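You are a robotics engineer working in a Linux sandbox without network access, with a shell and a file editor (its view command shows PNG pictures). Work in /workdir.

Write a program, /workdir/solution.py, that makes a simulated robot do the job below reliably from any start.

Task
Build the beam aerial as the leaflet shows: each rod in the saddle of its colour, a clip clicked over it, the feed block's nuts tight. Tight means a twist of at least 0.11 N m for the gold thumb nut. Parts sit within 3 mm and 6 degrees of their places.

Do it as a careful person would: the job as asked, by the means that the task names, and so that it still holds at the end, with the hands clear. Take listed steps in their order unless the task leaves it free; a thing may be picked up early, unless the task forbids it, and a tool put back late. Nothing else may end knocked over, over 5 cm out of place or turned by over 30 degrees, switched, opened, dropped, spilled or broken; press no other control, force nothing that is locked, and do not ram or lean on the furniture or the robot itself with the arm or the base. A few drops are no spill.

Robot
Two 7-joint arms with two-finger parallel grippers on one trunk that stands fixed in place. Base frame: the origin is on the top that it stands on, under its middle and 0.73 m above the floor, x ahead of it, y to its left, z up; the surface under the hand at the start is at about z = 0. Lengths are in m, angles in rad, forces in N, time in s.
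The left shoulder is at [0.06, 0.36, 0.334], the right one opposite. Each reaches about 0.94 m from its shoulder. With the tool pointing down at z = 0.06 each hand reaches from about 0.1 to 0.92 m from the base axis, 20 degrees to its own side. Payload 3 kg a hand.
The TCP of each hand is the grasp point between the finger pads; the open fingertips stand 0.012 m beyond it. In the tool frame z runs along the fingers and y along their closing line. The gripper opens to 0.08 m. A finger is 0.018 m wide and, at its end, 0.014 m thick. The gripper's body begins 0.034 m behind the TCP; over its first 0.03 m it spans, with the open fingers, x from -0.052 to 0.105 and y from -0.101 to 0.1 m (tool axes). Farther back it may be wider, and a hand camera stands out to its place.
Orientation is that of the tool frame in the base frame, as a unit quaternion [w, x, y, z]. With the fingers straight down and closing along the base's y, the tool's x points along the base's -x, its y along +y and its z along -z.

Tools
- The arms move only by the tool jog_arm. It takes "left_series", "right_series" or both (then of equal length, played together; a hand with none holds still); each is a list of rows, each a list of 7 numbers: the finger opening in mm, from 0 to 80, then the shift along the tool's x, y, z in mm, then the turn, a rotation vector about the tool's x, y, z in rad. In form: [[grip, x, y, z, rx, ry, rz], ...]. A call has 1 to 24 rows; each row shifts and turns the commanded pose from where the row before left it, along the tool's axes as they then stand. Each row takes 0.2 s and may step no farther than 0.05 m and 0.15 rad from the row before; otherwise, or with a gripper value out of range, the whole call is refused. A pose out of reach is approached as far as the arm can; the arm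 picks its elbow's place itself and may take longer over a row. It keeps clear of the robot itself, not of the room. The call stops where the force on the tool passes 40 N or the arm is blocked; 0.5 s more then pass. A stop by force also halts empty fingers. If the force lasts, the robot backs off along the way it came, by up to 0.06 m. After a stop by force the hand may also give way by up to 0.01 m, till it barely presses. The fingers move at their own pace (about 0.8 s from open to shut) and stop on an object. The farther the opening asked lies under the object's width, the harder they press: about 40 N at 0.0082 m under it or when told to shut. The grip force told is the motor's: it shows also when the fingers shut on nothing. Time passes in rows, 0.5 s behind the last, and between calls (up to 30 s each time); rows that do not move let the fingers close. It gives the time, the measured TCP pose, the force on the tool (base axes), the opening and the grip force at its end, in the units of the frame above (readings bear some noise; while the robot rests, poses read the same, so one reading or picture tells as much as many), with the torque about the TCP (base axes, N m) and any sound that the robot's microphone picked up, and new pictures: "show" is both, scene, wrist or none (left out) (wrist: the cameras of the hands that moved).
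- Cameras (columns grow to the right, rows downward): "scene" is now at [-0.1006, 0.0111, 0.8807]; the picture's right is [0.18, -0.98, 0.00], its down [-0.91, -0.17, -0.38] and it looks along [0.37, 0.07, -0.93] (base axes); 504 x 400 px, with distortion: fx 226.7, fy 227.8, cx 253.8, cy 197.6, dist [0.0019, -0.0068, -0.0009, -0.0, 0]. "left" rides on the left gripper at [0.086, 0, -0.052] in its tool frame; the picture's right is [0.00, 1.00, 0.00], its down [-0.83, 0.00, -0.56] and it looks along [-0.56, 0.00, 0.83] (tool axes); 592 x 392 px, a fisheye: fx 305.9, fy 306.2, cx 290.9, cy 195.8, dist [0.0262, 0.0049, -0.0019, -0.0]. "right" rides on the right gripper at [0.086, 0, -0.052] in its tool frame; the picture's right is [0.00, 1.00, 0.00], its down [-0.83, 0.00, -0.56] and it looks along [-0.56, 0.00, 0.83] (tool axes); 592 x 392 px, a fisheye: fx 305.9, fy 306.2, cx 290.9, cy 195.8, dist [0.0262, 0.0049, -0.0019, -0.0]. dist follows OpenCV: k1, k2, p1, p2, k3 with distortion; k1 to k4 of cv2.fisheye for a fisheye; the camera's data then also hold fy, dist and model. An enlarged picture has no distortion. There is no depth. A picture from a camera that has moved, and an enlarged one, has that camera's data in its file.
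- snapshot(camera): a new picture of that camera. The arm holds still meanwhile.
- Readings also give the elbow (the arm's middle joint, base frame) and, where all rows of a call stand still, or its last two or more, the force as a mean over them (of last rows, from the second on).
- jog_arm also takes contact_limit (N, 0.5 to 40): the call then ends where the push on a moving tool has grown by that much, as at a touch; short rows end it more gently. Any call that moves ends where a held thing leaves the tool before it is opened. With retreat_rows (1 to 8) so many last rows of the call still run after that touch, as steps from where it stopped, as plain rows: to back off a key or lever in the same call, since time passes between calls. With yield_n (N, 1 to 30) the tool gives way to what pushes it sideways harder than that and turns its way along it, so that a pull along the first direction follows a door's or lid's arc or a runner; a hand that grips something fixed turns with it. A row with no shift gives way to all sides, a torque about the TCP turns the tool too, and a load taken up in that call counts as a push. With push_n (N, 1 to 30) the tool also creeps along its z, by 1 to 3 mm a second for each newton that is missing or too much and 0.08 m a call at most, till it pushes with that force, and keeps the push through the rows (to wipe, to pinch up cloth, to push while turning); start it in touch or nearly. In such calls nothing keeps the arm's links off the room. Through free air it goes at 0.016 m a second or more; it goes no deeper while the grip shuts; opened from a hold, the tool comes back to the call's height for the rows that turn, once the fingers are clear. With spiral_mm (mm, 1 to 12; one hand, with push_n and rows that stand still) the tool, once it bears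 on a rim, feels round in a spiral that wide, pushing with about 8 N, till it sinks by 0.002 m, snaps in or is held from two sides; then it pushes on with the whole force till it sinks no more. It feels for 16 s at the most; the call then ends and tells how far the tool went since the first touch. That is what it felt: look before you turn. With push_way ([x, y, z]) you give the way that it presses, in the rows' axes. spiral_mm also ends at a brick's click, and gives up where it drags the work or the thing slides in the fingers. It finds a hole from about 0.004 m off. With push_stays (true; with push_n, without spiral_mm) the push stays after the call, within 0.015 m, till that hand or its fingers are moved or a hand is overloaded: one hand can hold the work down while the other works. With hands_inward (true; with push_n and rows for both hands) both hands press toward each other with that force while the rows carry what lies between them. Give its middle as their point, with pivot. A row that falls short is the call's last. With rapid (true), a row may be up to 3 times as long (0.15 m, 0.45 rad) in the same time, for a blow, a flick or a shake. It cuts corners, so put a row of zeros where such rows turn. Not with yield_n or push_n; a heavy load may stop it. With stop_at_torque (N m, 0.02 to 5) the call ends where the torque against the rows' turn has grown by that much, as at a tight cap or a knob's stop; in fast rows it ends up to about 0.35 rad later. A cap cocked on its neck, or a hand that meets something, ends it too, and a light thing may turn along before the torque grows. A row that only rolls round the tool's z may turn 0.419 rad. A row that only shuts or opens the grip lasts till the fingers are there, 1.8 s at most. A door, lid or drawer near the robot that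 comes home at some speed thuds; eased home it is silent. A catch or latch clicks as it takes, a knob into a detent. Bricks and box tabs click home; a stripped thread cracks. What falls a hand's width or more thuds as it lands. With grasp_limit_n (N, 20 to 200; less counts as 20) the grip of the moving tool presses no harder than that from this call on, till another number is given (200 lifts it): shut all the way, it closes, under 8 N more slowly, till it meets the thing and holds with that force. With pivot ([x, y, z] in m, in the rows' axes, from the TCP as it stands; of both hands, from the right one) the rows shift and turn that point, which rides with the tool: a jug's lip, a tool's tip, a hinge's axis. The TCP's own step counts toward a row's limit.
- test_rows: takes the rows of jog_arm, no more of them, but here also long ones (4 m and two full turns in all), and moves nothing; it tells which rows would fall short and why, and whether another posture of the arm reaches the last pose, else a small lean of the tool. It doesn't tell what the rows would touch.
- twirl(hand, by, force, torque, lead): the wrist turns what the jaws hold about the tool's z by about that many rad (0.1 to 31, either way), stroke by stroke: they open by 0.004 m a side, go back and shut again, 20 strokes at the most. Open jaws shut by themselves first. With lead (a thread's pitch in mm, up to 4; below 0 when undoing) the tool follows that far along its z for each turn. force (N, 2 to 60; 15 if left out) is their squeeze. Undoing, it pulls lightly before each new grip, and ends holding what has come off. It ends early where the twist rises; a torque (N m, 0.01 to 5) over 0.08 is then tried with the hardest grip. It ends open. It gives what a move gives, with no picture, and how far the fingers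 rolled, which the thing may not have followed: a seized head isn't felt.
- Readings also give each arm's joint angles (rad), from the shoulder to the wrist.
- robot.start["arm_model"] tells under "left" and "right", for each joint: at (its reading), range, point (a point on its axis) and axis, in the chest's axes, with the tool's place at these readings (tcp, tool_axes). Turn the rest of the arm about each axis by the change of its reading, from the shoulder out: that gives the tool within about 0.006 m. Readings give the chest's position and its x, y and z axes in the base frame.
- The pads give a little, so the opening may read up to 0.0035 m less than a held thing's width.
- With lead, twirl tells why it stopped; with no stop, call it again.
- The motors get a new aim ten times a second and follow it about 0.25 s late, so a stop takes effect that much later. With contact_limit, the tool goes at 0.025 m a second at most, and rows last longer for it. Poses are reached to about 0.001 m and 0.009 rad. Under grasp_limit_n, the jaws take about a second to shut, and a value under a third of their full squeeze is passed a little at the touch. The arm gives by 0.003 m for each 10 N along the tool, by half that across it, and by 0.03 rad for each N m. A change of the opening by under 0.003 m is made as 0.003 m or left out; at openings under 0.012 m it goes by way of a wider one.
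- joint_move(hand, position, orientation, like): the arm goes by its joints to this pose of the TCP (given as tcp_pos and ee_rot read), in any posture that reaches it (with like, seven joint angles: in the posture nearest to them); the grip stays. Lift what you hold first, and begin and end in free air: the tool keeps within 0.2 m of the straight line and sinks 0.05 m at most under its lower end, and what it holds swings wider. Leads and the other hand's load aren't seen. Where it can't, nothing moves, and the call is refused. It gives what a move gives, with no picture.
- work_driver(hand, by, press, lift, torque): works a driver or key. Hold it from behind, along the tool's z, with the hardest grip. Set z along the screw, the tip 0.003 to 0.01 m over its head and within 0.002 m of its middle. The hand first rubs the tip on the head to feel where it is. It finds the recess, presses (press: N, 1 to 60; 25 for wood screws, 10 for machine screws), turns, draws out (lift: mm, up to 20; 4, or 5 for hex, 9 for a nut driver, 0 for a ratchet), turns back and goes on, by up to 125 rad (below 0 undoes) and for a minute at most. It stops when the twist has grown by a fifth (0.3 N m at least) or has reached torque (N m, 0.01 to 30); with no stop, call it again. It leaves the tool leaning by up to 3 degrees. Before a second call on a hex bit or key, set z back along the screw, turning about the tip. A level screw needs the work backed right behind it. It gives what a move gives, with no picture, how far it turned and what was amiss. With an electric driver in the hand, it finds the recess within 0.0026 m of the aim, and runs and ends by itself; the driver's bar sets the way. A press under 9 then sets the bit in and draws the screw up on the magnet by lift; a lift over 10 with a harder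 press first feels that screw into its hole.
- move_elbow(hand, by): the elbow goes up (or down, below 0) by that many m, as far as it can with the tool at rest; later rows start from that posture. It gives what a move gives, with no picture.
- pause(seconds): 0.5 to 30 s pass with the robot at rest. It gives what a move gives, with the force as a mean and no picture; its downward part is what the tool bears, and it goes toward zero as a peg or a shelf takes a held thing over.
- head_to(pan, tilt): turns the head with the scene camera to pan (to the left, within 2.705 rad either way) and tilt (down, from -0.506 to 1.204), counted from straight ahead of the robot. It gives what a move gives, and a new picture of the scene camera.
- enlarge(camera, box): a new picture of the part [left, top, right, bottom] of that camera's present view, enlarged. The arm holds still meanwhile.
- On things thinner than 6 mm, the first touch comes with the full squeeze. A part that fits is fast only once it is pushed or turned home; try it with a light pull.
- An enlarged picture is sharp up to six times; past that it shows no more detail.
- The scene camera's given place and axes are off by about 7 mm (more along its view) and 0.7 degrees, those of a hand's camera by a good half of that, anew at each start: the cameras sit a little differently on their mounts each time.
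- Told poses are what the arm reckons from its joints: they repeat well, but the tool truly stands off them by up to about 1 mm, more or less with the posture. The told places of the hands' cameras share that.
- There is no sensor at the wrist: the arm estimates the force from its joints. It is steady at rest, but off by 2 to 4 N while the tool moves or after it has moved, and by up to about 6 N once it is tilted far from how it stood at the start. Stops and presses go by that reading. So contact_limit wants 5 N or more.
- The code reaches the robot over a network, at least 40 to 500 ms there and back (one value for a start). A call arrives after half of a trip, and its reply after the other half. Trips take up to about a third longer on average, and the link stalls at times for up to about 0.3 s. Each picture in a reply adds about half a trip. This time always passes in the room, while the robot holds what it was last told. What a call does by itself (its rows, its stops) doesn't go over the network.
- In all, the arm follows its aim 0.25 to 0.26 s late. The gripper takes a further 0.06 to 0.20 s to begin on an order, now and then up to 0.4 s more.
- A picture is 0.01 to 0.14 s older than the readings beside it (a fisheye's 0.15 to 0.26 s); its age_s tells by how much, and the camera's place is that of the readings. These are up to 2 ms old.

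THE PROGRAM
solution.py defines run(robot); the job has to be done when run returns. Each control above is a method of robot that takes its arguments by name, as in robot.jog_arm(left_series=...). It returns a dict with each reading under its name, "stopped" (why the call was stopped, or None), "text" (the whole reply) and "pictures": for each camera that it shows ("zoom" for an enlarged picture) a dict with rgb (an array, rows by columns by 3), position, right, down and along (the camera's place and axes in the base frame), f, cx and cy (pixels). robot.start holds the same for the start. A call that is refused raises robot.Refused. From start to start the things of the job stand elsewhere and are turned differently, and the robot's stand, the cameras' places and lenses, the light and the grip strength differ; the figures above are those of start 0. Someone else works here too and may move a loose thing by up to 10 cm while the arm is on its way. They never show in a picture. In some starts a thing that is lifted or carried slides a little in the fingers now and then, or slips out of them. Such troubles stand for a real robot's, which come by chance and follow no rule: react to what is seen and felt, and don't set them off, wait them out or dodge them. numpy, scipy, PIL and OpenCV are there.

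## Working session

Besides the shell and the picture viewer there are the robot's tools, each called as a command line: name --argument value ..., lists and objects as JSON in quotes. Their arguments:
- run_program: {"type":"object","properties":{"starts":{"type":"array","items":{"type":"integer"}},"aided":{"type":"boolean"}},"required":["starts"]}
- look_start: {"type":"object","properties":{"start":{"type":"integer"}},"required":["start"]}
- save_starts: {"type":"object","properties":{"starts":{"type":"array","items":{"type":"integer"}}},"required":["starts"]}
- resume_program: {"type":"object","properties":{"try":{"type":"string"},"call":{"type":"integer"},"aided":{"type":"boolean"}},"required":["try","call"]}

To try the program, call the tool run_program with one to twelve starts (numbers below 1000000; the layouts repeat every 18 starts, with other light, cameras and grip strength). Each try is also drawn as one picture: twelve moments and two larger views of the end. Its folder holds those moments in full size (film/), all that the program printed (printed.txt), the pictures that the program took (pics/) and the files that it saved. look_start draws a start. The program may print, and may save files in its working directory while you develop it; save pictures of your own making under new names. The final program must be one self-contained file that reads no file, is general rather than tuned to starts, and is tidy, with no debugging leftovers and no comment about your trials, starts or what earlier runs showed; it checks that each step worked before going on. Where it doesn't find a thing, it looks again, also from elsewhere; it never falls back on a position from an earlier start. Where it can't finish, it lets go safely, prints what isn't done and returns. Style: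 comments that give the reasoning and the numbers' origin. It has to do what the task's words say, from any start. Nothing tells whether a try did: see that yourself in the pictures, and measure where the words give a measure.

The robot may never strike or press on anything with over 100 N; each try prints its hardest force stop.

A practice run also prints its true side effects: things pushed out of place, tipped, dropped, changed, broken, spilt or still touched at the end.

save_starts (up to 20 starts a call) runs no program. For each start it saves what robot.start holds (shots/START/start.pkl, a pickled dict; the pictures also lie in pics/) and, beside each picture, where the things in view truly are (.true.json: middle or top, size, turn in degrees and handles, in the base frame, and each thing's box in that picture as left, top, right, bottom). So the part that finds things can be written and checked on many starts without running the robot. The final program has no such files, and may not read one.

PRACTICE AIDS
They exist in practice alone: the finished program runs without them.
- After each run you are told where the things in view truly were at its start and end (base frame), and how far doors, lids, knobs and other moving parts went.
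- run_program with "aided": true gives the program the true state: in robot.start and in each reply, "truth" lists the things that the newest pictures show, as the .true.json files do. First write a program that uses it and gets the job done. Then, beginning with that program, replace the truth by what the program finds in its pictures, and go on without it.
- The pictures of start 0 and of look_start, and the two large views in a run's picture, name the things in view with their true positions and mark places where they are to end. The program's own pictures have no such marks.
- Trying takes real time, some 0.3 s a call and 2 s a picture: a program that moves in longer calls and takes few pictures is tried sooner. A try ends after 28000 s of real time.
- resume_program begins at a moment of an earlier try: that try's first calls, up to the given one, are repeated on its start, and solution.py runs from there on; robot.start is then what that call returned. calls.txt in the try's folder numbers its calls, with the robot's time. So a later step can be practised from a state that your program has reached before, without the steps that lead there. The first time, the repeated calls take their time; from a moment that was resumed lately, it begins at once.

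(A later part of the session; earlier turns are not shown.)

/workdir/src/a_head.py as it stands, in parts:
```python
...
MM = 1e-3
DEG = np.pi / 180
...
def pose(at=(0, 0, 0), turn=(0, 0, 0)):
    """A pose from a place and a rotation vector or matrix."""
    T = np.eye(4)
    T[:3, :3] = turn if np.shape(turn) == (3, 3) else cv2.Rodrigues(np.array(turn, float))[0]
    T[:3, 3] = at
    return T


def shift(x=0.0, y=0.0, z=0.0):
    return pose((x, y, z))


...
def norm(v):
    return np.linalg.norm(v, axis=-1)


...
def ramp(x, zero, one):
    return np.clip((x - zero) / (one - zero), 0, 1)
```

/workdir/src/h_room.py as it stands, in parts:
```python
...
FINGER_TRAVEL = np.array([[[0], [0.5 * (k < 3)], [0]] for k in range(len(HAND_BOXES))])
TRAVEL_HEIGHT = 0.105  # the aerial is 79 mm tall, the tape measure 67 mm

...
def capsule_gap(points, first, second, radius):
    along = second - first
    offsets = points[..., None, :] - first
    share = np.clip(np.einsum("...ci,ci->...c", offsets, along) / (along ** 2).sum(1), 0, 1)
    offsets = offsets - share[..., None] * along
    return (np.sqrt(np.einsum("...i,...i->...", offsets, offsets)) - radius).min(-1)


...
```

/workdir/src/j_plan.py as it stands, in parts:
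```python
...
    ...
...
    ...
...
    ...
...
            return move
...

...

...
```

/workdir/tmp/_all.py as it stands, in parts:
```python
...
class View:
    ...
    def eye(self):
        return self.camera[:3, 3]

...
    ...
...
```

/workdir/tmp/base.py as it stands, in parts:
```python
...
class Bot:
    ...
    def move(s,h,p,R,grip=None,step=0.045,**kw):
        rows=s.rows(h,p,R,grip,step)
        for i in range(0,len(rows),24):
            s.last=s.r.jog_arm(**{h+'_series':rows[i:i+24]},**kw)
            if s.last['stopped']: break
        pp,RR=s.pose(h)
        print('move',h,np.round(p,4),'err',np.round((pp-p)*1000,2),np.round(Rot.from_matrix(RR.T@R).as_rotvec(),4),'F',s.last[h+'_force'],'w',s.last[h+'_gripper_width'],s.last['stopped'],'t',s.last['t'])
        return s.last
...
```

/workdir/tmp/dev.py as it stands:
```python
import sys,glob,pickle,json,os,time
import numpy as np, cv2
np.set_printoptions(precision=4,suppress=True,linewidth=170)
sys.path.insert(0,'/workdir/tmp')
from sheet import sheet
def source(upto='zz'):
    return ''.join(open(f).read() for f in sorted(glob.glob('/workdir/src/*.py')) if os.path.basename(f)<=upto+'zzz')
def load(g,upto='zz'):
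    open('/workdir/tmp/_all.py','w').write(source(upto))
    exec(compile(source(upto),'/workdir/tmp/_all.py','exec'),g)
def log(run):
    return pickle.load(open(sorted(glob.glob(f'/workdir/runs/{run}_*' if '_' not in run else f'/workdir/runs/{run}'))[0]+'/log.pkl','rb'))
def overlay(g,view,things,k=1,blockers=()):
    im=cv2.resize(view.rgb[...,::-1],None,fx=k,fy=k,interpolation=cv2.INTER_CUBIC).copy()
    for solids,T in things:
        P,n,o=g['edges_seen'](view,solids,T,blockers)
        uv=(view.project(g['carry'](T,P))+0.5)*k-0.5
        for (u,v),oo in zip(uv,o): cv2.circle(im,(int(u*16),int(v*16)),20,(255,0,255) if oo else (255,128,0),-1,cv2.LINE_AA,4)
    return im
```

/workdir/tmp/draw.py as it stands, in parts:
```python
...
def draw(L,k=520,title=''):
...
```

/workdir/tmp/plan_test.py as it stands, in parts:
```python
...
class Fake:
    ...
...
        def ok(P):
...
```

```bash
        self.load, self.grip = None, None  # the part held and its pose in the tool frame

    def note(self, reply):
        w, x, y, z = reply[self.hand + "_ee_rot"]
        self.tcp = pose(reply[self.hand + "_tcp_pos"], Rotation.from_quat([x, y, z, w]).as_matrix())
        self.width = reply[self.hand + "_gripper_width"]
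        self.joints = np.array(reply[self.hand + "_joint angles"])
        return reply

    def outline(self):
        """Points on the hand and on what it holds, in the tool frame."""
        if self.load is None:
            return hand_points(self.opening)
        return np.vstack([hand_points(self.width), carry(self.grip, SKINS[self.load.kind][::4])])

    def link_gap(self, joints, other_joints):
        """The room left round the links from the elbow on, for a stack of postures. They stay
        above all that lies on the bench."""
        first, second, radius = self.chain.links(joints)
        link = np.array([2, 2, 3, 3, 3, 3, 4, 4, 5, 5])
        share = np.array([0, 1, 0, 0.25, 0.5, 0.75, 0, 1, 0, 1])[:, None]
        points = first[:, link] + share * (second - first)[:, link]
        gap = self.room.gap(points, self.other.chain.links(other_joints))
        return (np.minimum(gap, points[..., 2] - 0.04) - radius[link]).min(1)

    def posture(self, T, ways=(), spare=0.08):
        """The easiest posture at T from which the arm can follow each way, a list of poses,
        while the other arm is parked. Gives its cost and the joints at the first way's end."""
        chain = self.chain

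        def ranked(lasts):
            found = chain.postures(T, lasts)
            found = found[chain.spare(found) > spare]
            strain = chain.strain(found)
            found, strain = found[strain < 5], strain[strain < 5]
            gap = self.link_gap(found, self.other.park) if len(found) else strain
            cost = strain + 0.5 * ramp(gap, 0.03, 0)
            return [(cost[k], found[k]) for k in np.argsort(cost) if gap[k] > 0]

        coarse = ranked(np.arange(chain.low[6], chain.high[6], 4 * DEG))
        if not coarse:
            return None
        fine = ranked(coarse[0][1][6] + np.linspace(-3, 3, 25) * DEG)
        for cost, joints in fine[:1] + coarse[2:14:4]:
            ends = [self.traced(joints, T, way, spare) for way in ways or [[]]]
            if all(end is not None for end in ends):
                return cost, ends[0]
        return None

    def traced(self, joints, T, way, spare):
        """The joints after jogging from T along the way, or None if something is in the way."""
        passed = [joints]
        for A, B in zip([T, *way], way):
            for step in between(A, B, 0.05, 0.3):
                passed.append(self.chain.follow(passed[-1], step))
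                if passed[-1] is None or self.chain.spare(passed[-1]) < spare / 2:
                    return None
        return passed[-1] if self.link_gap(np.array(passed), self.other.park).min() > 0 else None

    def route(self, goal):
        """Postures that lead to the goal on straight lines in joint space, high enough over the
        bench and clear of the big things."""
        outline, other = self.outline(), self.other.chain.links(self.other.joints)

        def gap(path):
            tools = self.chain.forward(path)[0]
            points = outline @ tools[:, :3, :3].transpose(0, 2, 1) + tools[:, None, :3, 3]
            height = points[..., 2].min(1) - (TRAVEL_HEIGHT - 0.025)
            return np.min([height, self.room.gap(points, other).min(1),
                           self.link_gap(path, self.other.joints)], 0)

        def clear(a, b):
            share = np.linspace(0, 1, int(np.abs(b - a).max() / 0.1) + 6)[:, None]
            # 15 mm to spare, but for the first and last stretch if an end has less.
            need = np.minimum(0.015, np.minimum(ends[0] + 0.02 * norm(a + share * (b - a) - start),
                                                ends[1] + 0.02 * norm(a + share * (b - a) - goal)))
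            return all((gap((a + share * (b - a))[k::3]) > need[k::3] - 0.004).all() for k in range(3))

        start = self.joints
        ends = gap(np.array([start, goal]))
        if clear(start, goal):
            return [goal]
        rng = np.random.default_rng(0)
        vias = start + rng.uniform(0, 1, (400, 1)) * (goal - start)
        vias += rng.normal(0, 1, vias.shape) * rng.uniform(0.05, 0.7, (400, 1))
        vias = vias.clip(self.chain.low + 0.1, self.chain.high - 0.1)
        vias = vias[np.argsort(norm(vias - start) + norm(vias - goal))]
        vias = vias[gap(vias) > 0.02]
        firsts, lasts = [], []
        for via in vias:
            onward, back = clear(start, via), clear(via, goal)
            if onward and back:
                return [via, goal]
            firsts += [via] * onward
            lasts += [via] * back
        for first, last in itertools.product(firsts[:12], lasts[:12]):
            if clear(first, last):
                return [first, last, goal]
        raise Setback(f"no way for the {self.hand} arm")

    def swing(self, joints, halvings=2):
        """Goes to a posture by joint_move. That refuses to stray far from the straight line,
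        so a long way may take several calls."""
        T = self.chain.forward(joints)[0]
        try:
            reply = self.note(self.robot.joint_move(
                hand=self.hand, position=T[:3, 3].tolist(), like=joints.tolist(),
                orientation=np.roll(Rotation.from_matrix(T[:3, :3]).as_quat(), 1).tolist()))
        except self.robot.Refused:
            if not halvings:
                raise Setback(f"the {self.hand} arm can't get there") from None
            self.swing((self.joints + joints) / 2, halvings - 1)
            return self.swing(joints, halvings - 1)
        self.aim = T
        if reply["stopped"] or apart(self.tcp, T)[0] > 0.005:
            self.aim = self.tcp
            raise Setback(f"the {self.hand} arm was stopped: {reply['stopped']}")

    def travel(self, joints):
        """Rises to travel height, parks the other arm and goes to the posture."""
        for arm, goal in ((self.other, self.other.park), (self, joints)):
            if np.abs(arm.joints - goal).max() > (0.15 if arm is self.other else 0.01):
                arm.rise()
                for via in arm.route(goal):
                    arm.swing(via)

    def rise(self):
        above = raised(self.aim, self.outline())
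        if above[2, 3] - self.aim[2, 3] > 0.008:
            self.go(above)

    def go(self, *poses, step=0.035, opening=None, still=0, **more):
        """Jogs through the poses, then stands for some rows. Gives the reply; self.arrived
        tells whether the tool got there."""
        if opening is not None:
            self.opening = opening
        moves = []
        for goal in poses:
            for T in between(self.aim, goal, step, 0.12):
                move = inverse(self.aim) @ T
                moves.append([*move[:3, 3] / MM, *rotvec(move)])
                self.aim = T
        rows = [[float(v) for v in (self.opening / MM, *move)] for move in moves + [[0] * 6] * still]
        for first in range(0, len(rows), 24):
            reply = self.note(self.robot.jog_arm(
                **{self.hand + "_series": rows[first:first + 24]}, **more))
            if reply["stopped"]:
                break
        distance, angle = apart(self.aim, self.tcp)
        self.arrived = not reply["stopped"] and distance < 2.5 * MM and angle < 1.5 * DEG
        if not self.arrived:
            self.aim = self.tcp  # Rows go on from where the arm stopped.
        return reply

    def jaws(self, opening):
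        return self.go(opening=opening, still=1)

    def camera_at(self, T):
        """The hand's camera as it would stand with the tool at T."""
        told = T @ self.mount
        axes = dict(zip(("right", "down", "along", "position"), told[:3].T))
        return View({**self.lens, **axes}, self.fix)

    def look(self, points=None):
        """A picture, enlarged round the points if any are given."""
        if points is None:
            return View(self.robot.snapshot(camera=self.hand)["pictures"][self.hand], self.fix)
        return enlarged(self.robot, self.hand, self.camera_at(self.tcp), points, self.fix)


def enlarged(robot, camera, view, points, fix):
    """A new, square picture of the part of the view that shows the points."""
    pixels = view.project(points)
    low, high = pixels.min(0), pixels.max(0)
    half = np.clip((high - low).max() / 2, view.size[0] / 12, view.size.min() / 2)
    middle = np.clip((low + high) / 2, half, view.size - half)
    frame = [int(v) for v in (*middle - half, *middle + half)]
    return View(robot.enlarge(camera=camera, box=frame)["pictures"]["zoom"], fix)
E
cat > src/j_plan.py <<'E'


# ----------------------------------------------------------------------------------------
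# Planning the next move of a part. A part that can be taken from straight above goes to its
# seat. One that lies awkwardly is first moved to open bench; one on its side is tipped upright.
# ----------------------------------------------------------------------------------------

SIZE = {kind: np.ptp(corners, axis=0) for kind, corners in CORNERS.items()}
PLAY = 10 * MM  # how much wider than the part the jaws open


class Grasp:
    """A way to take a resting part. gripped is the part's pose once the jaws have shut. If it
    were set down on the same spot, the tool would end at down and the part at rest."""

    def __init__(self, cost, tool, width, opening, gripped, down=None, rest=None):
        self.cost, self.tool, self.width, self.opening = cost, tool, width, min(opening, 0.08)
        self.gripped = gripped
        self.down = tool if down is None else down
        self.rest = gripped if rest is None else rest
        self.grip = inverse(tool) @ gripped


def fitting_grasps(kind, P):
    """Grasps from straight above, with the fingertips high enough to clear the seat. The block
    is taken beside its rods, across its width; the others across their x."""
    if P[2, 2] < 0.9:
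        return
    if kind == "block":
        holds = [((x, 0, 8), yaw, 28) for x in (-22, 22) for yaw in (90, 270)]
    elif kind == "nut":
        holds = [((0, 0, 9), yaw, 17.5) for yaw in range(0, 360, 30)]
    elif kind == "clip":
        holds = [((0, 0, 10.5), yaw, 27) for yaw in (0, 180)]
    else:
        holds = [((0, 0, 12.5), yaw, 14) for yaw in (0, 180)]
    for at, yaw, width in holds:
        yield Grasp(0, P @ downward(np.array(at) * MM, yaw * DEG), width * MM, width * MM + PLAY, P)


def tipping_grasps(kind, P):
    """Grasps that turn a clip or nut by a quarter towards upright. The hand can lean 50 degrees
    with its camera up and 30 with it down before it nears the bench; the part falls the last 10."""
    if P[2, 2] > 0.9:
        return
    if P[2, 2] > -0.9:
        tops = [unit(P[:3, 2] * [1, 1, 0])]
    else:
        tops = [(P @ turn(z=a * DEG))[:3, 1] for a in range(0, 360, 30 if kind == "nut" else 180)]
    middle = P[:3, 3]
    for top, lean in itertools.product(tops, (50 * DEG, -30 * DEG)):
        axis = np.cross(top, UP)
        rest = resting(kind, about(middle, 90 * DEG * axis) @ P)
        tipped = resting(kind, about(middle, 80 * DEG * axis) @ P)
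        # The TCP is 17.5 mm up both before and after, which keeps the fingertips 3 mm up.
        at = middle + (17.5 * MM - middle[2]) * UP + (17.5 * MM - rest[2, 3]) * top
        tool = downward(at, bearing(axis) + np.pi * (lean > 0)) @ turn(y=lean)
        width = np.ptp(carry(P, CORNERS[kind]) @ axis)
        yield Grasp(0.2 * (lean < 0), tool, width, width + PLAY, P, tipped @ inverse(P) @ tool, rest)


def moving_grasps(kind, P):
    """All grasps that are good enough to move a part, the plainest first. Leaning and rolling
    keep the hand's wide body off the boom; a skewed grasp turns the part as the jaws shut."""
    # Each hold: cost, place, direction of the closing line, width, most skew and most roll.
    x, y = P[:3, 0], P[:3, 1]
    if kind == "nut" and abs(P[2, 2]) > 0.9:
        holds = [(0, 0 * x, np.cos(a) * x + np.sin(a) * y, 17.5, 0, 8) for a in np.arange(12) * 15 * DEG]
    elif kind in ("nut", "clip"):
        holds = [(0.3 * k, 0 * x, P[:3, k], SIZE[kind][k] / MM, 24, 16)
                 for k in range(3) if abs(P[2, k]) < 0.5]
    elif kind == "block":
        holds = [(0, s * 24 * x, y, 28, 12, 0) for s in (-1, 1)] + [(0.3, 0 * x, x, 68, 0, 0)]
        holds += [(0.4 + abs(s) / 100, s * y, x, 6, 12, 24) for s in (-74, -55, -30, 30, 55, 74)]
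    else:
        end = ROD_LENGTH[kind] / 2 - 8
        holds = [(0, 0 * x, x, 14, 12, 8)]
        holds += [(0.2 + abs(s) / 200, s * y, x, 7, 12, 24) for s in (-end, -45, -25, 25, 45, end)]
    choices = [(hold[0] + (lean / 50) ** 2 + (roll / 14) ** 2 + (skew / 18) ** 2, k, flip, lean, roll, skew)
               for k, hold in enumerate(holds) for flip in (0, 180) for lean in (0, 18, 34, 48, -15, -28)
               for skew in range(-hold[4], hold[4] + 1, 12) for roll in range(-hold[5], hold[5] + 1, 8)]
    for cost, k, flip, lean, roll, skew in sorted(choices):
        at, width = P[:3, 3] + holds[k][1] * MM, holds[k][3] * MM
        opening = max(width + PLAY + (0.4 * abs(skew) + 0.25 * abs(roll)) * MM, 0.018)
        tool = (downward(at, bearing(holds[k][2]) + (flip + skew) * DEG)
                @ turn(x=roll * DEG) @ turn(y=lean * DEG) @ shift(z=-6 * MM))
        tips = carry(tool, hand_points(opening)[HAND_TRAVEL[:, 1] != 0])[:, 2].min()
        # A rolled hand's lower finger rises as it shuts, so it may start nearer the bench.
        tool = shift(z=(3 - abs(roll) / 24) * MM - tips) @ tool
        yield Grasp(cost, tool, width, opening, about(at, skew * DEG * UP) @ P)


class Move:
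    """One pick and place. Ways are lists of poses that start low and end at travel height."""

    def __init__(self, arm, grasp, cost, joints, way_in, way_out):
        self.arm, self.grasp, self.cost, self.joints = arm, grasp, cost, joints
        self.way_in, self.way_out = way_in, way_out
        self.seated = None  # the part's pose in the boom's frame, if it goes to its seat
        self.rest = self.way_down = None  # else its next pose on the bench and the way there
        self.next_joints = None


class Planner:
    def __init__(self, room, arms, part, seat, spots, barred):
        self.room, self.arms, self.part, self.kind = room, arms, part, part.kind
        self.seat, self.spots, self.barred = seat, spots, barred
        self.now, self.later = room.cloud(part), room.cloud(part, finished=True)
        self.seatings = {}

    def free(self, way, opening, cloud, margin):
        """Whether the hand can follow the way without touching the bench or what lies on it."""
        if carry(way[0], hand_points(opening))[:, 2].min() < 1.5 * MM:
            return False
        near = cloud.data[cloud.query_ball_point(way[0][:3, 3], 0.17)]
        steps = [way[0]] + [T for A, B in zip(way, way[1:]) for T in between(A, B, 0.012, 1)]
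        return all(hand_gap(T, opening, near) > margin for T in steps)

    def approach(self, tool, opening, P, cloud, margin):
        """The open hand's way up from a part at P: back along the fingers first, or straight."""
        if hand_gap(tool, opening, carry(P, SKINS[self.kind])) < 1 * MM:
            return None
        for back in (0.025, 0.0) if tool[2, 2] > -0.99 else (0.0,):
            way = [tool, tool @ shift(z=-back)]
            way.append(raised(way[-1], hand_points(opening)))
            if self.free(way, opening, cloud, margin):
                return way
        return None

    def carried(self, grasp):
        return np.vstack([hand_points(grasp.width), carry(grasp.grip, CORNERS[self.kind])])

    def departure(self, grasp, cloud, margin):
        """The way out with the part: straight up, or first level out from under the boom."""
        points = carry(grasp.gripped, SKINS[self.kind])
        at_rest = cloud.query(carry(self.part.pose, SKINS[self.kind]))[0].min()
        # Between two skins the distance reads up to 2.5 mm too long.
        need = min(margin + 2.5 * MM, at_rest - 0.5 * MM)
        slides = [(length, a) for length in (0.025, 0.05, 0.08, 0.12) for a in range(0, 360, 30)]
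        for length, a in [(0, 0)] + slides:
            slide = length * (self.room.boom @ turn(z=a * DEG))[:3, 0]
            way = [shift(z=3 * MM) @ grasp.tool, pose(slide + 3 * MM * UP) @ grasp.tool]
            way.append(raised(way[-1], self.carried(grasp)))
            moves = [slide + z * UP for z in np.r_[0.04, np.arange(4, 80, 4) * MM]]
            moves += [slide * t + 3 * MM * UP for t in np.linspace(0, 1, int(length / 0.004) + 1)]
            if (all(cloud.query(points + move, distance_upper_bound=0.02)[0].min() > need for move in moves)
                    and self.free(way, grasp.width, cloud, min(margin, 2 * MM))):
                return way
        return None

    def reach(self, arm, ways, outlines, easy):
        """The arm's cost and joints for ways that begin at one pose, or None. Where easy, with
        enough in hand that a part some mm off its place can still be reached."""
        other = arm.other.chain.links(arm.other.park)
        for way, outline in zip(ways, outlines):
            points = np.vstack([carry(T, outline) for T in way])
            if self.room.gap(points, other).min() < 0.012 * easy:
                return None
        found = arm.posture(ways[0][0], [way[1:] for way in ways], 0.2 if easy else 0.08)
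        return found if found and found[0] < (1.0 if easy else 5.0) else None

    def takes(self, grasp, P, arms, margin, easy=False):
        """A move for each of the arms that can take the part at P with the grasp."""
        cloud = self.later if easy else self.now
        way_in = self.approach(grasp.tool, grasp.opening, P, cloud, margin)
        if way_in is None:
            return []
        arms = [arm for arm in arms if norm(grasp.tool[:3, 3] - arm.chain.shoulder) < 0.95
                and not self.barred(arm, grasp.tool)]
        arms = [arm for arm in arms if self.reach(arm, [way_in], [hand_points(grasp.opening)], easy)]
        way_out = arms and self.departure(grasp, cloud, margin)
        if not way_out or self.view_of(arms[0], way_in[-1], P) < 0.5:
            return []
        moves = []
        for arm in arms:
            found = self.reach(arm, [way_in, way_out], [hand_points(grasp.opening), self.carried(grasp)], easy)
            if found:
                # Time counts a little: a rad of travel takes 1.5 s.
                cost = grasp.cost + found[0] + 0.1 * np.abs(found[1] - arm.joints).max()
                cost += 0.4 * (np.abs(arm.other.joints - arm.other.park).max() > 0.15)
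                moves.append(Move(arm, grasp, cost, found[1], way_in, way_out))
        return moves

    def view_of(self, arm, T, P):
        """The share of the part that the camera would see with the tool at T."""
        view, points = arm.camera_at(T), carry(P, SKINS[self.kind][::5])
        things = [(SHAPES[kind], T) for kind, T in self.room.things(self.part)
                  if kind == "boom" or T[2, 3] > 0.03]
        return np.mean(view.shows(view.project(points)) & ~hidden(view.eye, points, things))

    def seating(self, arm, grip):
        """The easiest way for the arm to hold the part over its seat: cost, joints and pose."""
        if self.kind == "nut":  # round, so any grip comes to the same
            grip = inverse(downward(inverse(grip)[:3, 3], 0))
        key = arm.hand, tuple(np.round(grip, 3).ravel())
        if key not in self.seatings:
            found = []
            for yaw in range(0, 360, 90 if self.kind == "nut" else 180):
                tool = self.room.boom @ self.seat.pose @ turn(z=yaw * DEG) @ inverse(grip)
                outline = np.vstack([hand_points(0.04), carry(grip, CORNERS[self.kind])])
                reach = not self.barred(arm, tool) and self.reach(
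                    arm, [[tool, raised(tool, outline)]], [outline], False)
                if reach:
                    found.append((*reach, tool))
            self.seatings[key] = found
        return self.seatings[key]

    def fittings(self, P, arms, margin, easy=False):
        """Moves that take the part from P to its seat."""
        for grasp in fitting_grasps(self.kind, P):
            able = [arm for arm in arms if self.seating(arm, grasp.grip)]
            for move in self.takes(grasp, P, able, margin, easy) if able else []:
                cost, move.next_joints, tool = min(
                    self.seating(move.arm, grasp.grip),
                    key=lambda found: found[0] + 0.1 * np.abs(found[1] - move.joints).max())
                move.cost += cost + 0.1 * np.abs(move.next_joints - move.joints).max()
                move.seated = inverse(self.room.boom) @ tool @ grasp.grip
                yield move

    def ready(self, P, arms):
        """Whether one of the arms can easily get the part further from P."""
        tippings = (self.takes(grasp, P, arms, 8 * MM, True) for grasp in tipping_grasps(self.kind, P))
        return any(self.fittings(P, arms, 8 * MM, True)) or any(tippings)

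    def stage(self, move):
        """Finds the move a spot on the bench from which the part is ready to go on, if
        possible in the same hand. Tells whether there is one."""
        arm, grasp = move.arm, move.grasp
        here, goal = grasp.rest[:3, 3] * [1, 1, 0], (self.room.boom @ self.seat.pose)[:3, 3]
        spots = self.spots(0.045 if SIZE[self.kind].max() < 0.05 else 0.06)
        # An arm is at ease about 0.47 m from its shoulder.
        effort = (norm(spots - here) + 0.5 * norm(spots - goal)
                  + 2 * np.abs(norm((spots - arm.chain.shoulder)[:, :2]) - 0.47))
        yaws = np.arange(-180, 180, 30) * DEG
        effort = effort[:, None] + 0.04 * np.abs(yaws)
        effort += np.random.default_rng(0).uniform(0, 0.25, effort.shape)  # for variety early on
        fallback, tried = None, 0
        for index in np.argsort(effort, axis=None)[:1500]:
            level = pose(spots[index // len(yaws)], yaws[index % len(yaws)] * UP) @ pose(-here)
            rest, tool = level @ grasp.rest, level @ grasp.down
            points = carry(rest, SKINS[self.kind][::4])
            if self.later.query(points, distance_upper_bound=0.03)[0].min() < 0.025 or not self.spots(0.015, points):
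                continue
            way = self.approach(tool, grasp.opening, level @ grasp.down @ grasp.grip, self.now, 8 * MM)
            if way is None or self.barred(arm, tool):
                continue
            down = [tool, raised(tool, self.carried(grasp))]
            found = self.reach(arm, [down, way], [self.carried(grasp), hand_points(grasp.opening)], False)
            tried += 1
            if found and found[0] < 2:
                choice = rest, down, way, found[1]
                if self.ready(rest, [arm]):
                    fallback = choice
                    break
                if fallback is None and self.ready(rest, [arm.other]):
                    fallback = choice
            if tried > (50 if fallback else 200):
                break
        if fallback:
            move.rest, move.way_down, move.way_off, move.next_joints = fallback
        return bool(fallback)

    def best(self, grasps, margin):
        """The cheapest move with one of the grasps that has a spot to go to."""
        moves = []
        for grasp in grasps:
            if len(moves) > 11 or (moves and grasp.cost > min(move.cost for move in moves) - 0.3):
                break
            moves += self.takes(grasp, self.part.pose, self.arms, margin)
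        return next((move for move in sorted(moves, key=lambda move: move.cost)[:4]
                     if self.stage(move)), None)

    def next_move(self):
        """Near things the hand keeps 5 mm away if it can, else 2 mm."""
        P = self.part.pose
        move = min(self.fittings(P, self.arms, 4 * MM), key=lambda move: move.cost, default=None)
        if move and move.cost < 3.5:
            return move
        return (self.best(tipping_grasps(self.kind, P), 5 * MM) or self.clearing_move() or move)

    def clearing_move(self):
        P = self.part.pose
        return self.best(moving_grasps(self.kind, P), 5 * MM) or self.best(moving_grasps(self.kind, P), 2 * MM)

    def stays_free(self):
        """Whether the part can still be taken with ease once the aerial is finished."""
        P = self.part.pose
        if self.later.query(carry(P, SKINS[self.kind]))[0].min() > 0.13:
            return True
        for grasp in itertools.takewhile(lambda grasp: grasp.cost < 0.6, moving_grasps(self.kind, P)):
            if self.takes(grasp, P, self.arms, 8 * MM, True):
                return True
        return False
E
cat > tmp/plan_test.py <<'E'
import sys; sys.path.insert(0,'/workdir/tmp')
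from dev import *
load(globals(),'j')
LAY=pickle.load(open('tmp/layouts.pkl','rb'))
class Fake:
    class Refused(Exception): pass
    def __init__(s,n): s.start=pickle.load(open(f'shots/{n}/start.pkl','rb'))
def setup(n,L=None):
    robot=Fake(n); st=robot.start; L=L or LAY[n]
    chest=pose(st['chest position'],np.array(st['chest axes']).T)
    room=Room({h:Chain(st['arm_model'][h],chest) for h in HANDS})
    arms=[Arm(robot,h,room) for h in HANDS]; arms[0].other,arms[1].other=arms[1],arms[0]
    room.boom=L['boom']; room.leaflet=L['leaflet']@shift(y=-0.095)
    room.parts=[Part(k,resting(k,T),0) for k,T in L['parts']]
    for a in arms:
        side=np.sign(a.chain.shoulder[1])
        for az in (80,55,30,130,0,-40):
            T=downward(a.chain.shoulder*[1,1,0]+[0.36*np.cos(az*DEG),side*0.36*np.sin(az*DEG),0.6],side*az*DEG+np.pi/2)
            if room.wall_gap(carry(T,hand_points(0.08))).min()<0.06: continue
            f=a.posture(T)
            if f: a.park=f[1]; break
        else: print('no park')
        a.az=az
    for a in arms: a.joints=a.park
    return room,arms
def spots_of(room):
    def spots(r,points=None):
        def ok(P):
            loc=carry(inverse(room.boom),P); yc=(inverse(room.boom)@room.leaflet)[0,3]
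            return (room.wall_gap(P)>r)&(room.wall_gap(P)<0.83-r)&(np.abs(loc[:,0]-yc)<0.55)&(capsule_gap(P,*room.trunk)>r)&(LEAFLET_ROOM.gap(carry(inverse(room.leaflet),P))>r)
        if points is not None: return ok(points).all()
        g=np.array([(x,y,0) for x in np.arange(0,0.8,0.03) for y in np.arange(-0.75,0.75,0.03)])
        return g[ok(g)]
    return spots
def play(n,L=None,verbose=True):
    room,arms=setup(n,L); spots=spots_of(room); out=[]; stats=dict(moves=0,cpu=0,vias=0,fail=0,travel=0)
    def travel(a,q):
        for arm,goal in((a.other,a.other.park),(a,q)):
            if np.abs(arm.joints-goal).max()>0.01:
                try: r=arm.route(goal)
                except Setback as e: out.append('NOROUTE'); r=[goal]; stats['fail']+=1
                stats['vias']+=len(r)-1
                for v in r: stats['travel']+=1.1+1.5*np.abs(v-arm.joints).max(); arm.joints=v
    def do(part,seat,m):
        a=m.arm; a.opening=m.grasp.opening; travel(a,m.joints)
        q=a.traced(a.joints,m.way_in[-1],m.way_in[::-1][1:]+m.way_out,0.0)
        if q is None: out.append('TRACE'); stats['fail']+=1
        else: a.joints=q
        a.load,a.grip,a.width=part,m.grasp.grip,m.grasp.width; travel(a,m.next_joints); a.load=None
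        lean=np.arccos(np.clip(-m.grasp.tool[2,2],-1,1))/DEG; slide=norm((m.way_out[1]-m.way_out[0])[:3,3])/MM
        out.append(f"{part.kind[:3]}{a.hand[0].upper()}{'+' if m.seated is not None else '^' if m.rest[2,2]>part.pose[2,2]+.5 else '>'}{m.cost:.1f}"+(f'/l{lean:.0f}' if lean>1 and abs(lean-50)>.1 else '')+(f'/s{slide:.0f}' if slide>1 else ''))
        if m.seated is not None: part.seat=seat; part.pose=room.boom@m.seated
        else: part.pose=m.rest
        stats['moves']+=1
    t=time.time(); barred=lambda a,T:False
    for seat in SEATS:
        if seat.kind=='nut' and seat.name.endswith('1') or seat.kind=='block':pass
        if seat.kind=='block':
            for part in room.loose():
                if part.kind=='block': continue
                st=next(s for s in SEATS if s.kind==part.kind)
                pl=Planner(room,arms,part,st,spots,barred)
                if not pl.stays_free():
                    m=pl.clearing_move()
                    if m: do(part,st,m)
                    else: out.append('STUCK'+part.kind)
            out.append('|')
        for k in range(8):
            cand=room.loose(seat.kind)
            if not cand: out.append('none:'+seat.kind); break
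            cand.sort(key=lambda p:(-round(p.pose[2,2]),norm((p.pose-room.boom@seat.pose)[:3,3])))
            for part in cand:
                m=Planner(room,arms,part,seat,spots,barred).next_move()
                if m: break
            if not m: out.append('FAIL:'+seat.name); stats['fail']+=1; break
            do(part,seat,m)
            if room.built(seat): break
        else: out.append('LOOP:'+seat.name); stats['fail']+=1
    stats['cpu']=time.time()-t
    if verbose or stats['fail']: print(n,[a.az for a in arms],{k:round(v) for k,v in stats.items()},' '.join(out),flush=True)
    return stats
if __name__=='__main__':
    for n in map(int,sys.argv[1:]): play(n)
E
time python3 tmp/plan_test.py 0 1
```

```text
0 [80, 80] {'moves': 30, 'cpu': 24, 'vias': 23, 'fail': 0, 'travel': 233} yelL>1.3 purL>3.6/l24 cliR>5.7/s25 cliL>0.7 cliL>0.6/l8 nutL>0.4/l18 | bloL+0.4 nutL+0.3 nutL+0.1 redL+1.6 oraL>0.3/l18 oraL+0.3 yelL+0.4 greL+0.3 bluL+0.1 purL+0.2 cliL^0.6 cliL+0.6 cliL>0.3/l18 cliL>0.4/l8 cliL^0.5/l30 cliL+0.5 cliL^0.6/l30 cliL+0.3 cliL^1.2 cliL+0.1 cliL^0.6/l30 cliL+0.2 cliL^0.8/l30 cliL+0.2
1 [80, 80] {'moves': 48, 'cpu': 83, 'vias': 27, 'fail': 3, 'travel': 297} yelL>0.3 bluL>0.3 purR>1.8/l15 cliL>1.3/l15 cliL>1.2/l20/s25 nutL>0.1 | bloL+0.6 nutR+0.7 nutR+0.6 redL+1.7 oraL+0.4 yelL+0.2 greL+1.3 bluL+0.2 purL+1.3 cliL^0.7/l30 cliL+1.3 cliL>0.7/l20/s25 cliL>0.9/l18 cliR>0.8/l15 cliR^0.5 cliR+0.8 cliL>1.7/l20 cliL>0.3 cliL>0.0 cliL>0.0 cliL>0.0 cliL>0.0 cliL>0.0 cliL>0.0 LOOP:clip on the yellow rod cliL>0.0 cliL>0.0 cliL>0.0 cliL>0.0 cliL>0.0 cliL>0.0 cliL>0.0 cliL>0.0 LOOP:clip on the green rod cliR^0.7 cliR+0.5 cliL>0.7 cliL>0.0 cliL>0.0 cliL>0.0 cliL>0.0 cliL>0.0 cliL>0.0 cliL>0.0 LOOP:clip on the purple rod
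real	1m47.688s
user	1m45.862s
sys	0m1.928s
```

```bash
cd /workdir && cat > tmp/dbg.py <<'E'
from plan_test import *
import plan_test as pt
from draw import draw
orig=Planner.stage
cnt=0
def stage(self,move):
    global cnt
    r=orig(self,move)
    if not r:
        print('stage failed',self.kind,move.arm.hand,move.grasp.tool[:3,2],self.part.pose[:3,3],self.seat.name)
        cnt+=1
        if cnt==3:
            im,px=draw(dict(boom=self.room.boom,leaflet=self.room.leaflet@shift(y=0.095),parts=[(p.kind,p.pose) for p in self.room.parts]),900)
            for u in px(self.spots(0.045)): cv2.circle(im,(int(u[0]),int(u[1])),1,(0,255,0),-1)
            cv2.imwrite('tmp/a.png',im); 
            for a in self.arms:
                for g in fitting_grasps('clip',np.eye(4)): print(a.hand,[round(f[0],2) for f in self.seating(a,g.grip)])
            sys.exit()
    return r
Planner.stage=stage
play(1)
E
python3 tmp/dbg.py
```

```text
stage failed clip left [ 0.3291  0.0688 -0.9418] [ 0.209 -0.005  0.008] clip on the orange rod
stage failed clip left [ 0.  0. -1.] [ 0.21  -0.18   0.008] clip on the yellow rod
stage failed clip left [-0.0931  0.1034 -0.9903] [ 0.21  -0.18   0.008] clip on the yellow rod
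left [np.float64(0.0), np.float64(0.0)]
left [np.float64(0.0), np.float64(0.0)]
right [np.float64(0.0), np.float64(0.0)]
right [np.float64(0.0), np.float64(0.0)]
```

View /workdir/tmp/a.png

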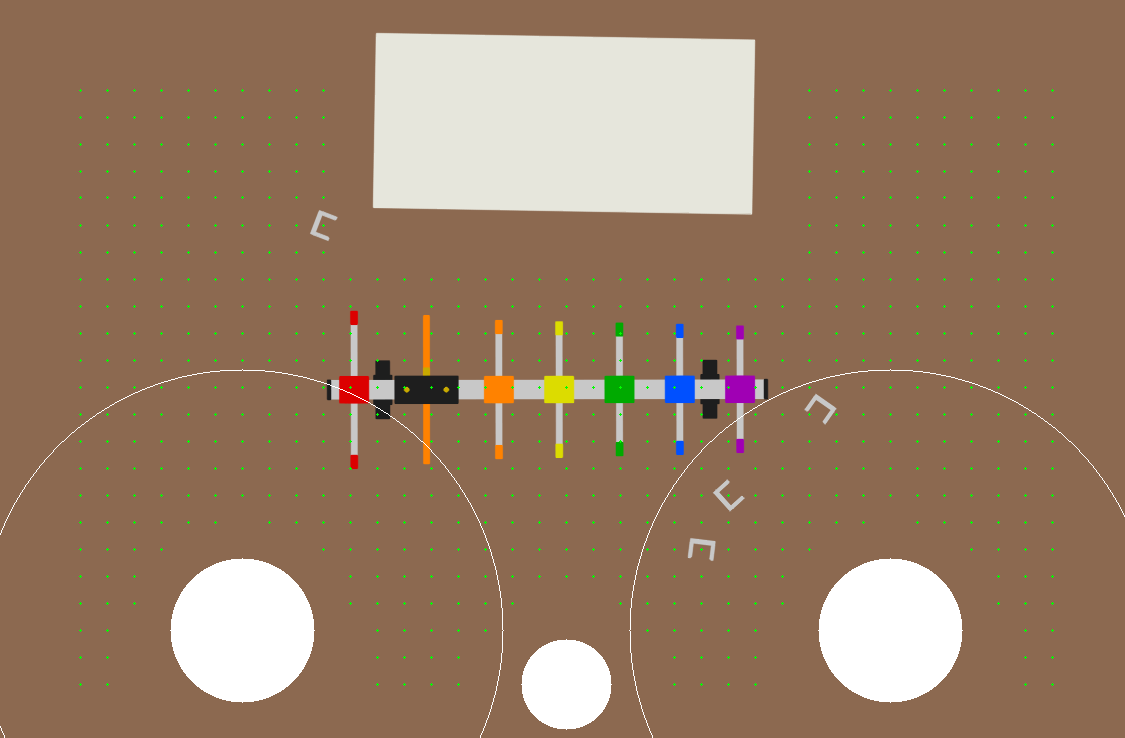

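```bash
cd /workdir && python3 - <<'E'
s=open('src/j_plan.py').read()
a=s.index("        spots = self.spots(0.045"); b=s.index("        fallback, tried = None, 0")
s=s[:a]+'''        spots = self.spots(0.045)
        # The hand wants about 0.13 m from tall things and 0.09 m from other parts, and an arm
        # is at ease about 0.5 m from its shoulder.
        tall = self.later.data[:, 2] > 0.025
        to_tall, to_low = (cKDTree(self.later.data[some, :2]).query(spots[:, :2])[0] for some in (tall, ~tall))
        to_tall = np.minimum(to_tall, capsule_gap(spots, *self.room.trunk) - 0.03)
        effort = (0.4 * norm(spots - here) + 0.3 * norm(spots - goal)
                  + 0.6 * ramp(to_tall, 0.13, 0.03) + 0.4 * ramp(to_low, 0.09, 0.03)
                  + 2 * ramp(np.abs(norm((spots - arm.chain.shoulder)[:, :2]) - 0.52), 0.1, 0.6))
        yaws = np.arange(-180, 180, 30) * DEG
        effort = effort[:, None] + 0.03 * np.abs(yaws)
        effort += np.random.default_rng(0).uniform(0, 0.25, effort.shape)  # for variety early on
'''+s[b:]
a=s.index("    def next_move(self):"); b=s.index("    def clearing_move(self):")
s=s[:a]+'''    def fitting_move(self, most=3.5):
        moves = [move for move in self.fittings(self.part.pose, self.arms, 4 * MM) if move.cost < most]
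        return min(moves, key=lambda move: move.cost, default=None)

    def tipping_move(self):
        return self.best(tipping_grasps(self.kind, self.part.pose), 5 * MM)

'''+s[b:]
open('src/j_plan.py','w').write(s)
s=open('tmp/plan_test.py').read()
s=s.replace('''            for part in cand:
                m=Planner(room,arms,part,seat,spots,barred).next_move()
                if m: break
''','''            pls=[Planner(room,arms,p,seat,spots,barred) for p in cand]
            for meth,pl in itertools.product((Planner.fitting_move,Planner.tipping_move,Planner.clearing_move),pls):
                m=meth(pl); part=pl.part
                if m: break
''')
open('tmp/plan_test.py','w').write(s)
s=open('src/h_room.py').read()
s=s.replace("TRAVEL_HEIGHT = 0.105","TRAVEL_HEIGHT = 0.115")
open('src/h_room.py','w').write(s)
s=open('src/i_arm.py').read()
s=s.replace("(TRAVEL_HEIGHT - 0.025)","0.08")
open('src/i_arm.py','w').write(s)
E
export OMP_NUM_THREADS=1 OPENBLAS_NUM_THREADS=1
(timeout 560 python3 tmp/plan_test.py 1 2 3 4 5 6 7 8 > tmp/p1.txt 2>&1 &  timeout 560 python3 tmp/plan_test.py 9 10 11 12 13 14 15 16 17 > tmp/p2.txt 2>&1; wait); cat tmp/p1.txt tmp/p2.txt
```

```text
1 [80, 80] {'moves': 30, 'cpu': 19, 'vias': 34, 'fail': 1, 'travel': 310} yelL>0.4/l18 bluL>0.2 purR>1.8/l15 cliL>1.3/l15 cliL>1.4/l20/s25 nutL>0.2 | bloL+0.4 nutR+0.7 nutL+1.0 redL+1.3 oraL+0.4 yelL+0.1 greL+1.3 bluL+0.2 purR+1.4 cliL^1.1/l30 cliL+1.3 cliL^0.5/l30 cliL+0.3 cliL^0.6 cliL+0.2 cliL>0.8/l20/s25 cliL^0.5/l30 cliL+0.3 TRACE cliL>0.8/l20 cliL^0.4/l30 cliL+0.4 cliR>0.8/l15 cliR^0.3/l30 cliR+1.0
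2 [80, 80] {'moves': 30, 'cpu': 15, 'vias': 18, 'fail': 0, 'travel': 255} bluL>1.2/l17 cliL>0.6/l20 cliL>1.2/l28 cliR>2.2/l48 cliR>0.7/l34 cliL>0.8/l18 | bloL>1.5/l15/s25 bloL+0.3 nutL+0.1 nutR+0.8 redR+0.5 oraR+0.2 yelR>0.6/l18 yelR+0.2 greR+0.1 bluR+0.6 purR+0.8/s25 cliL^1.2/l30 cliL+0.2 cliR^1.4 cliR+0.2 cliR^1.1/l30 cliR+0.2 cliL^2.0 cliL+0.2 cliL^0.6/l30 cliL+0.2 cliL>0.3/l18 cliL^0.3/l30 cliL+0.4
3 [80, 80] {'moves': 30, 'cpu': 13, 'vias': 19, 'fail': 0, 'travel': 248} redL>0.6/l8 cliL>2.8/l49/s25 cliL>1.2 cliL>0.8/l18 cliL>0.2 cliL>0.1 | bloL+0.3/s25 nutR+0.7 nutL>0.8/l15 nutL+0.1 redL+0.1 oraR>0.9/l8 oraR+0.2 yelR+0.5 greL+0.7 bluL>0.7/l8 bluL+0.1 purR+1.3 cliR^0.3 cliR+0.2 cliR^0.6/l30 cliR+0.2 cliR^0.8/l30 cliR+0.4 cliL^1.0/l30 cliL+0.2 cliL^0.6 cliL+0.2 cliL^0.6/l30 cliR+1.5
4 [80, 80] {'moves': 29, 'cpu': 15, 'vias': 17, 'fail': 3, 'travel': 254} purR>1.0/l8 cliR>0.3/l15 cliR>1.7/l20/s25 nutR>0.1 | bloR+0.3 nutL+0.8 nutR+0.7 redL+1.2 oraL+0.5 yelL+0.3 greR+0.7 NOROUTE NOROUTE bluL+2.4 purR+0.8 cliR^0.4/l30 cliR+0.4 cliR^0.8/l30 cliR+0.2 cliR>0.3 cliR^0.5/l30 cliR+0.2 TRACE cliR>0.3/l15 cliR^0.5/l30 cliR+0.4 cliR>0.5/l8 cliR^0.7/l30 cliR+0.2 cliR>0.2/l18 cliR^0.4 cliR+0.3
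5 [80, 80] {'moves': 30, 'cpu': 16, 'vias': 25, 'fail': 0, 'travel': 264} purR>1.1/l17 cliL>1.2/l8 cliL>0.7/l28 cliL>0.7/l20 cliL>0.8/l15 cliL>0.1 nutL>0.4/l15 bluR>2.0/l34 | bloR+0.3 nutR+0.5 nutL+0.6 redL+0.2 oraR+0.7 yelR+0.3 greR+0.4 bluR+0.4 purR+0.8 cliL^0.9/l30 cliL+0.2 cliL^0.8/l30 cliL+0.2 cliL^0.4/l30 cliL+0.2 cliL^0.3 cliL+0.3 cliL^0.3/l30 cliL+0.2 cliL>0.6 cliR^0.9/l30 cliR+0.8
6 [80, 80] {'moves': 31, 'cpu': 43, 'vias': 32, 'fail': 1, 'travel': 301} yelL>0.7 bluL>0.1/s50 purR>1.4/l18 cliR>1.3/l28 cliR>0.7/l20 cliL>1.3 cliL>0.5/l28 cliL>0.3 nutL>0.1 nutL>0.2/l18 | FAIL:feed block nutL+0.3 nutL+0.1 redR+0.7 oraR+0.3 yelL+0.7 greL>0.4 greL+0.1 bluL+0.2 purR+1.7 cliL^1.0 cliR+0.9 cliR^0.7/l30 cliR+0.3 cliR^1.1/l30 cliR+0.2 cliR^0.6 cliR+0.4 cliR^0.6/l30 cliR+0.7 cliL^0.6 cliL+0.4
7 [130, 80] {'moves': 32, 'cpu': 20, 'vias': 10, 'fail': 3, 'travel': 246} TRACE greR>2.5/l22 bluR>1.4/l34 purR>0.7/l18 cliR>1.0/l15 cliR>0.6/l8 cliR>0.7/l8 nutR>0.4/l18 nutR>0.1 | bloR+0.5/s25 nutR+0.2 nutR+0.3 redR+0.1 oraR+0.3 yelR+0.1/s25 greR+0.1 bluR+0.2 purR+0.2 cliR^0.4/l30 cliR+0.4 cliR^0.5 cliR+0.2 cliR^0.8/l30 cliR+0.2 cliR>0.7/l28 cliR^0.8/l30 cliR+0.2 cliR>0.2 cliR^0.5/l30 cliR+0.2 NOROUTE cliL>1.0 NOROUTE cliR^1.2/l30 cliR+0.3
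8 [80, 80] {'moves': 33, 'cpu': 16, 'vias': 21, 'fail': 1, 'travel': 290} TRACE oraR>1.3/l15 yelR>1.0/l17 cliR>0.3 cliR>3.7/l49 cliL>0.7 cliL>3.2/l35 nutR>2.0/l48 | bloR>0.6/s25 bloR+0.2 nutR+0.2 nutR+0.2 redR+0.2 oraR+0.3 yelR+0.2 greR>0.6/l15 greR+0.3 bluR>0.8/l20 bluR+0.6 purL+0.8 cliR^0.8 cliR+0.2 cliL^1.0 cliL+0.4 cliR^0.7 cliR+0.3 cliR^0.8 cliR+0.3 cliL>1.0/l28 cliL^0.7/l30 cliL+0.2 cliL>0.5 cliL^0.7/l30 cliL+0.4
9 [80, 80] {'moves': 33, 'cpu': 16, 'vias': 27, 'fail': 0, 'travel': 312} redR>0.6/l8 bluR>0.4/l18/s25 cliR>0.4/l18 cliR>0.7/l17 cliR>0.4 cliR>0.8 nutR>0.7/l17/s25 | bloR>0.2/l18 bloR+0.4 nutL+0.8 nutR+0.6 redR+0.2 oraR+1.6 yelR+0.3 greR>0.4/l18/s25 greR+0.2 bluR+0.3 purL>0.7/l18 purL+0.1 cliR^0.9/l30 cliR+0.3 cliR^0.4/l30 cliR+0.2 cliR^0.3 cliR+0.3 cliR^0.7 cliR+0.4 cliR>0.5/l18 cliR^0.8 cliR+0.3 cliR>0.1 cliR^0.3/l30 cliR+0.5
10 [80, 80] {'moves': 31, 'cpu': 15, 'vias': 23, 'fail': 0, 'travel': 273} redL>0.5/l8 cliL>1.1/l15 cliL>0.1 cliL>0.8/l15 cliL>0.9 cliL>0.9/l20/s25 nutL>0.4 | bloL>1.7/l8/s80 bloL+0.2 nutL+0.2 nutL+0.3 redL+0.3 oraR+0.7 yelL>0.8/l18 yelL+0.4 greR+0.8 bluR+1.5 purL+0.7 cliL^0.8/l30 cliL+0.3 cliL^0.3/l30 cliL+0.2 cliL^0.6/l30 cliL+0.2 cliL^0.5/l30 cliL+0.2 cliL^0.5/l30 cliL+0.2 cliL>0.2/l18 cliL^0.8/l30 cliL+0.4
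11 [80, 80] {'moves': 28, 'cpu': 14, 'vias': 19, 'fail': 1, 'travel': 251} TRACE bluR>1.9 purR>0.2 cliL>0.7 cliL>0.1 cliL>0.7/l28/s25 cliL>0.5/l8 cliL>0.5/l17 | bloL+0.2 nutR+0.6 nutR+0.3 redR>0.9 redR+0.1 oraR+0.3 none:yellow greR+0.6 bluR+0.8 purR+1.2 cliL^1.1/l30 cliL+0.3 cliL^0.6/l30 cliL+0.1 cliR^1.5 cliR+0.3 cliR^0.5 cliR+0.5 cliR^0.5/l30 cliR+1.1 cliL^0.9 cliR+1.5
12 [80, 80] {'moves': 30, 'cpu': 18, 'vias': 31, 'fail': 0, 'travel': 296} oraR>1.4/l15 yelR>0.7/l8 purR>0.8/s25 cliR>1.0 cliL>0.7 cliL>1.0/l8 cliL>0.2 cliL>1.1/l18 | bloL+0.6 nutL+0.5 none:nut redR+0.8 oraR+0.3 yelR+0.3 greR>0.5/l8 greR+0.4 bluR+0.6 purR+1.3 cliL^0.6 cliR+0.8 cliL^1.2/l30 cliL+0.3 cliR^0.9 cliR+0.3 cliL^0.7 cliL+0.3 cliL^0.5 cliL+0.3 cliL>0.2 cliL^0.7/l30 cliL+0.3
13 [80, 130] {'moves': 30, 'cpu': 28, 'vias': 12, 'fail': 6, 'travel': 258} oraL>0.7/l15 NOROUTE bluR>2.0/l20 purR>0.1 cliR>0.2 NOROUTE cliL>1.6/l28/s25 cliL>0.2 cliL>0.7/l20 | bloL+0.2 nutL+0.2 NOROUTE nutR>0.9/l15 nutR+0.1 NOROUTE redL+0.6 oraL+0.3 yelL+0.1 greL+0.2 NOROUTE bluR+1.0 purR+0.7 NOROUTE cliL^1.1/l30 cliL+0.3 cliL^0.5/l30 cliL+0.3 cliL^0.6/l30 cliL+0.2 cliL^1.0/l30 cliL+0.3 cliL^0.3 cliL+0.3 cliL>1.2/l20 cliL^0.8/l30 cliL+0.4
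14 [80, 80] {'moves': 32, 'cpu': 15, 'vias': 24, 'fail': 0, 'travel': 265} redR>0.6/l8 bluR>0.4 cliR>1.0/l18 cliL>1.1/l28 cliL>1.3/l17 cliL>0.7 nutL>0.1 | bloL+0.3 nutL+0.1 nutL+0.3 redR+0.9 oraR>0.7/l34 oraR+0.3 yelR+0.2 greR>0.3/l18 greR+0.4 bluR+0.5 purR>0.6 purR+0.7 cliR^0.5/l30 cliR+0.4 cliR^0.6/l30 cliR+0.2 cliL^1.0/l30 cliL+0.2 cliL^0.9/l30 cliL+0.3 cliL^0.5 cliL+0.2 cliL>0.2/l18 cliL^0.3/l30 cliL+0.3
15 [80, 80] {'moves': 30, 'cpu': 17, 'vias': 16, 'fail': 2, 'travel': 220} oraR>1.3/l34 yelR>1.8/l16 cliR>1.0 cliR>0.2 cliR>0.6/l8 cliR>0.2 cliR>1.5/l34 | bloR+0.2 nutR+0.2 nutR+0.2 redR+0.2 oraR+0.3 yelR+0.3 NOROUTE NOROUTE greR+1.8 bluR+1.0 purR>0.7/l8 purR+0.8 cliR^0.4 cliR+0.1 cliR^0.3 cliR+0.2 cliR^0.3 cliR+0.3 cliR^0.7/l30 cliR+0.6 cliR^0.3 cliR+1.0 cliR>1.3/l28 cliR^0.7/l30 cliR+0.9
16 [80, 80] {'moves': 30, 'cpu': 14, 'vias': 23, 'fail': 0, 'travel': 275} greL>0.3/l15 cliL>1.6/l29 cliL>0.2 oraR>1.8/l34 | bloR>0.9/l34/s80 bloR+0.3 nutR+0.2 nutL>0.8/l15 nutL+0.2 redL+0.4 oraR+0.6 yelR+0.2 greL+0.8 bluR+1.8/s25 purL+0.7 cliL^0.6/l30 cliL+0.4 cliR^0.6 cliR+0.3 cliL^0.8 cliL+0.2 cliR>1.1 cliR^0.6/l30 cliR+0.7 cliR>0.1 cliR^0.3/l30 cliR+1.3 cliR>0.3 cliR^0.3 cliR+1.8
17 [80, 80] {'moves': 29, 'cpu': 15, 'vias': 18, 'fail': 2, 'travel': 252} redR>2.1/l16 oraR>0.6/l8 purR>0.8/l15 cliL>1.0/l8 cliR>2.2/l48 cliR>0.5/l18 | bloR+0.3 nutR+0.2 nutR+0.2 redR+0.2 oraR+0.2 TRACE yelR+1.4 greR+0.4 bluR+0.5 purR+0.8 cliR^0.4 cliR+0.3 cliR^0.3 cliR+0.3 TRACE cliR^1.1 cliR+0.3 cliR^0.7/l30 cliR+0.2 cliL>1.2/l15 cliL^0.5/l30 cliL+0.4 cliL>0.7/l20 cliL^0.4/l30 cliL+0.6
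```

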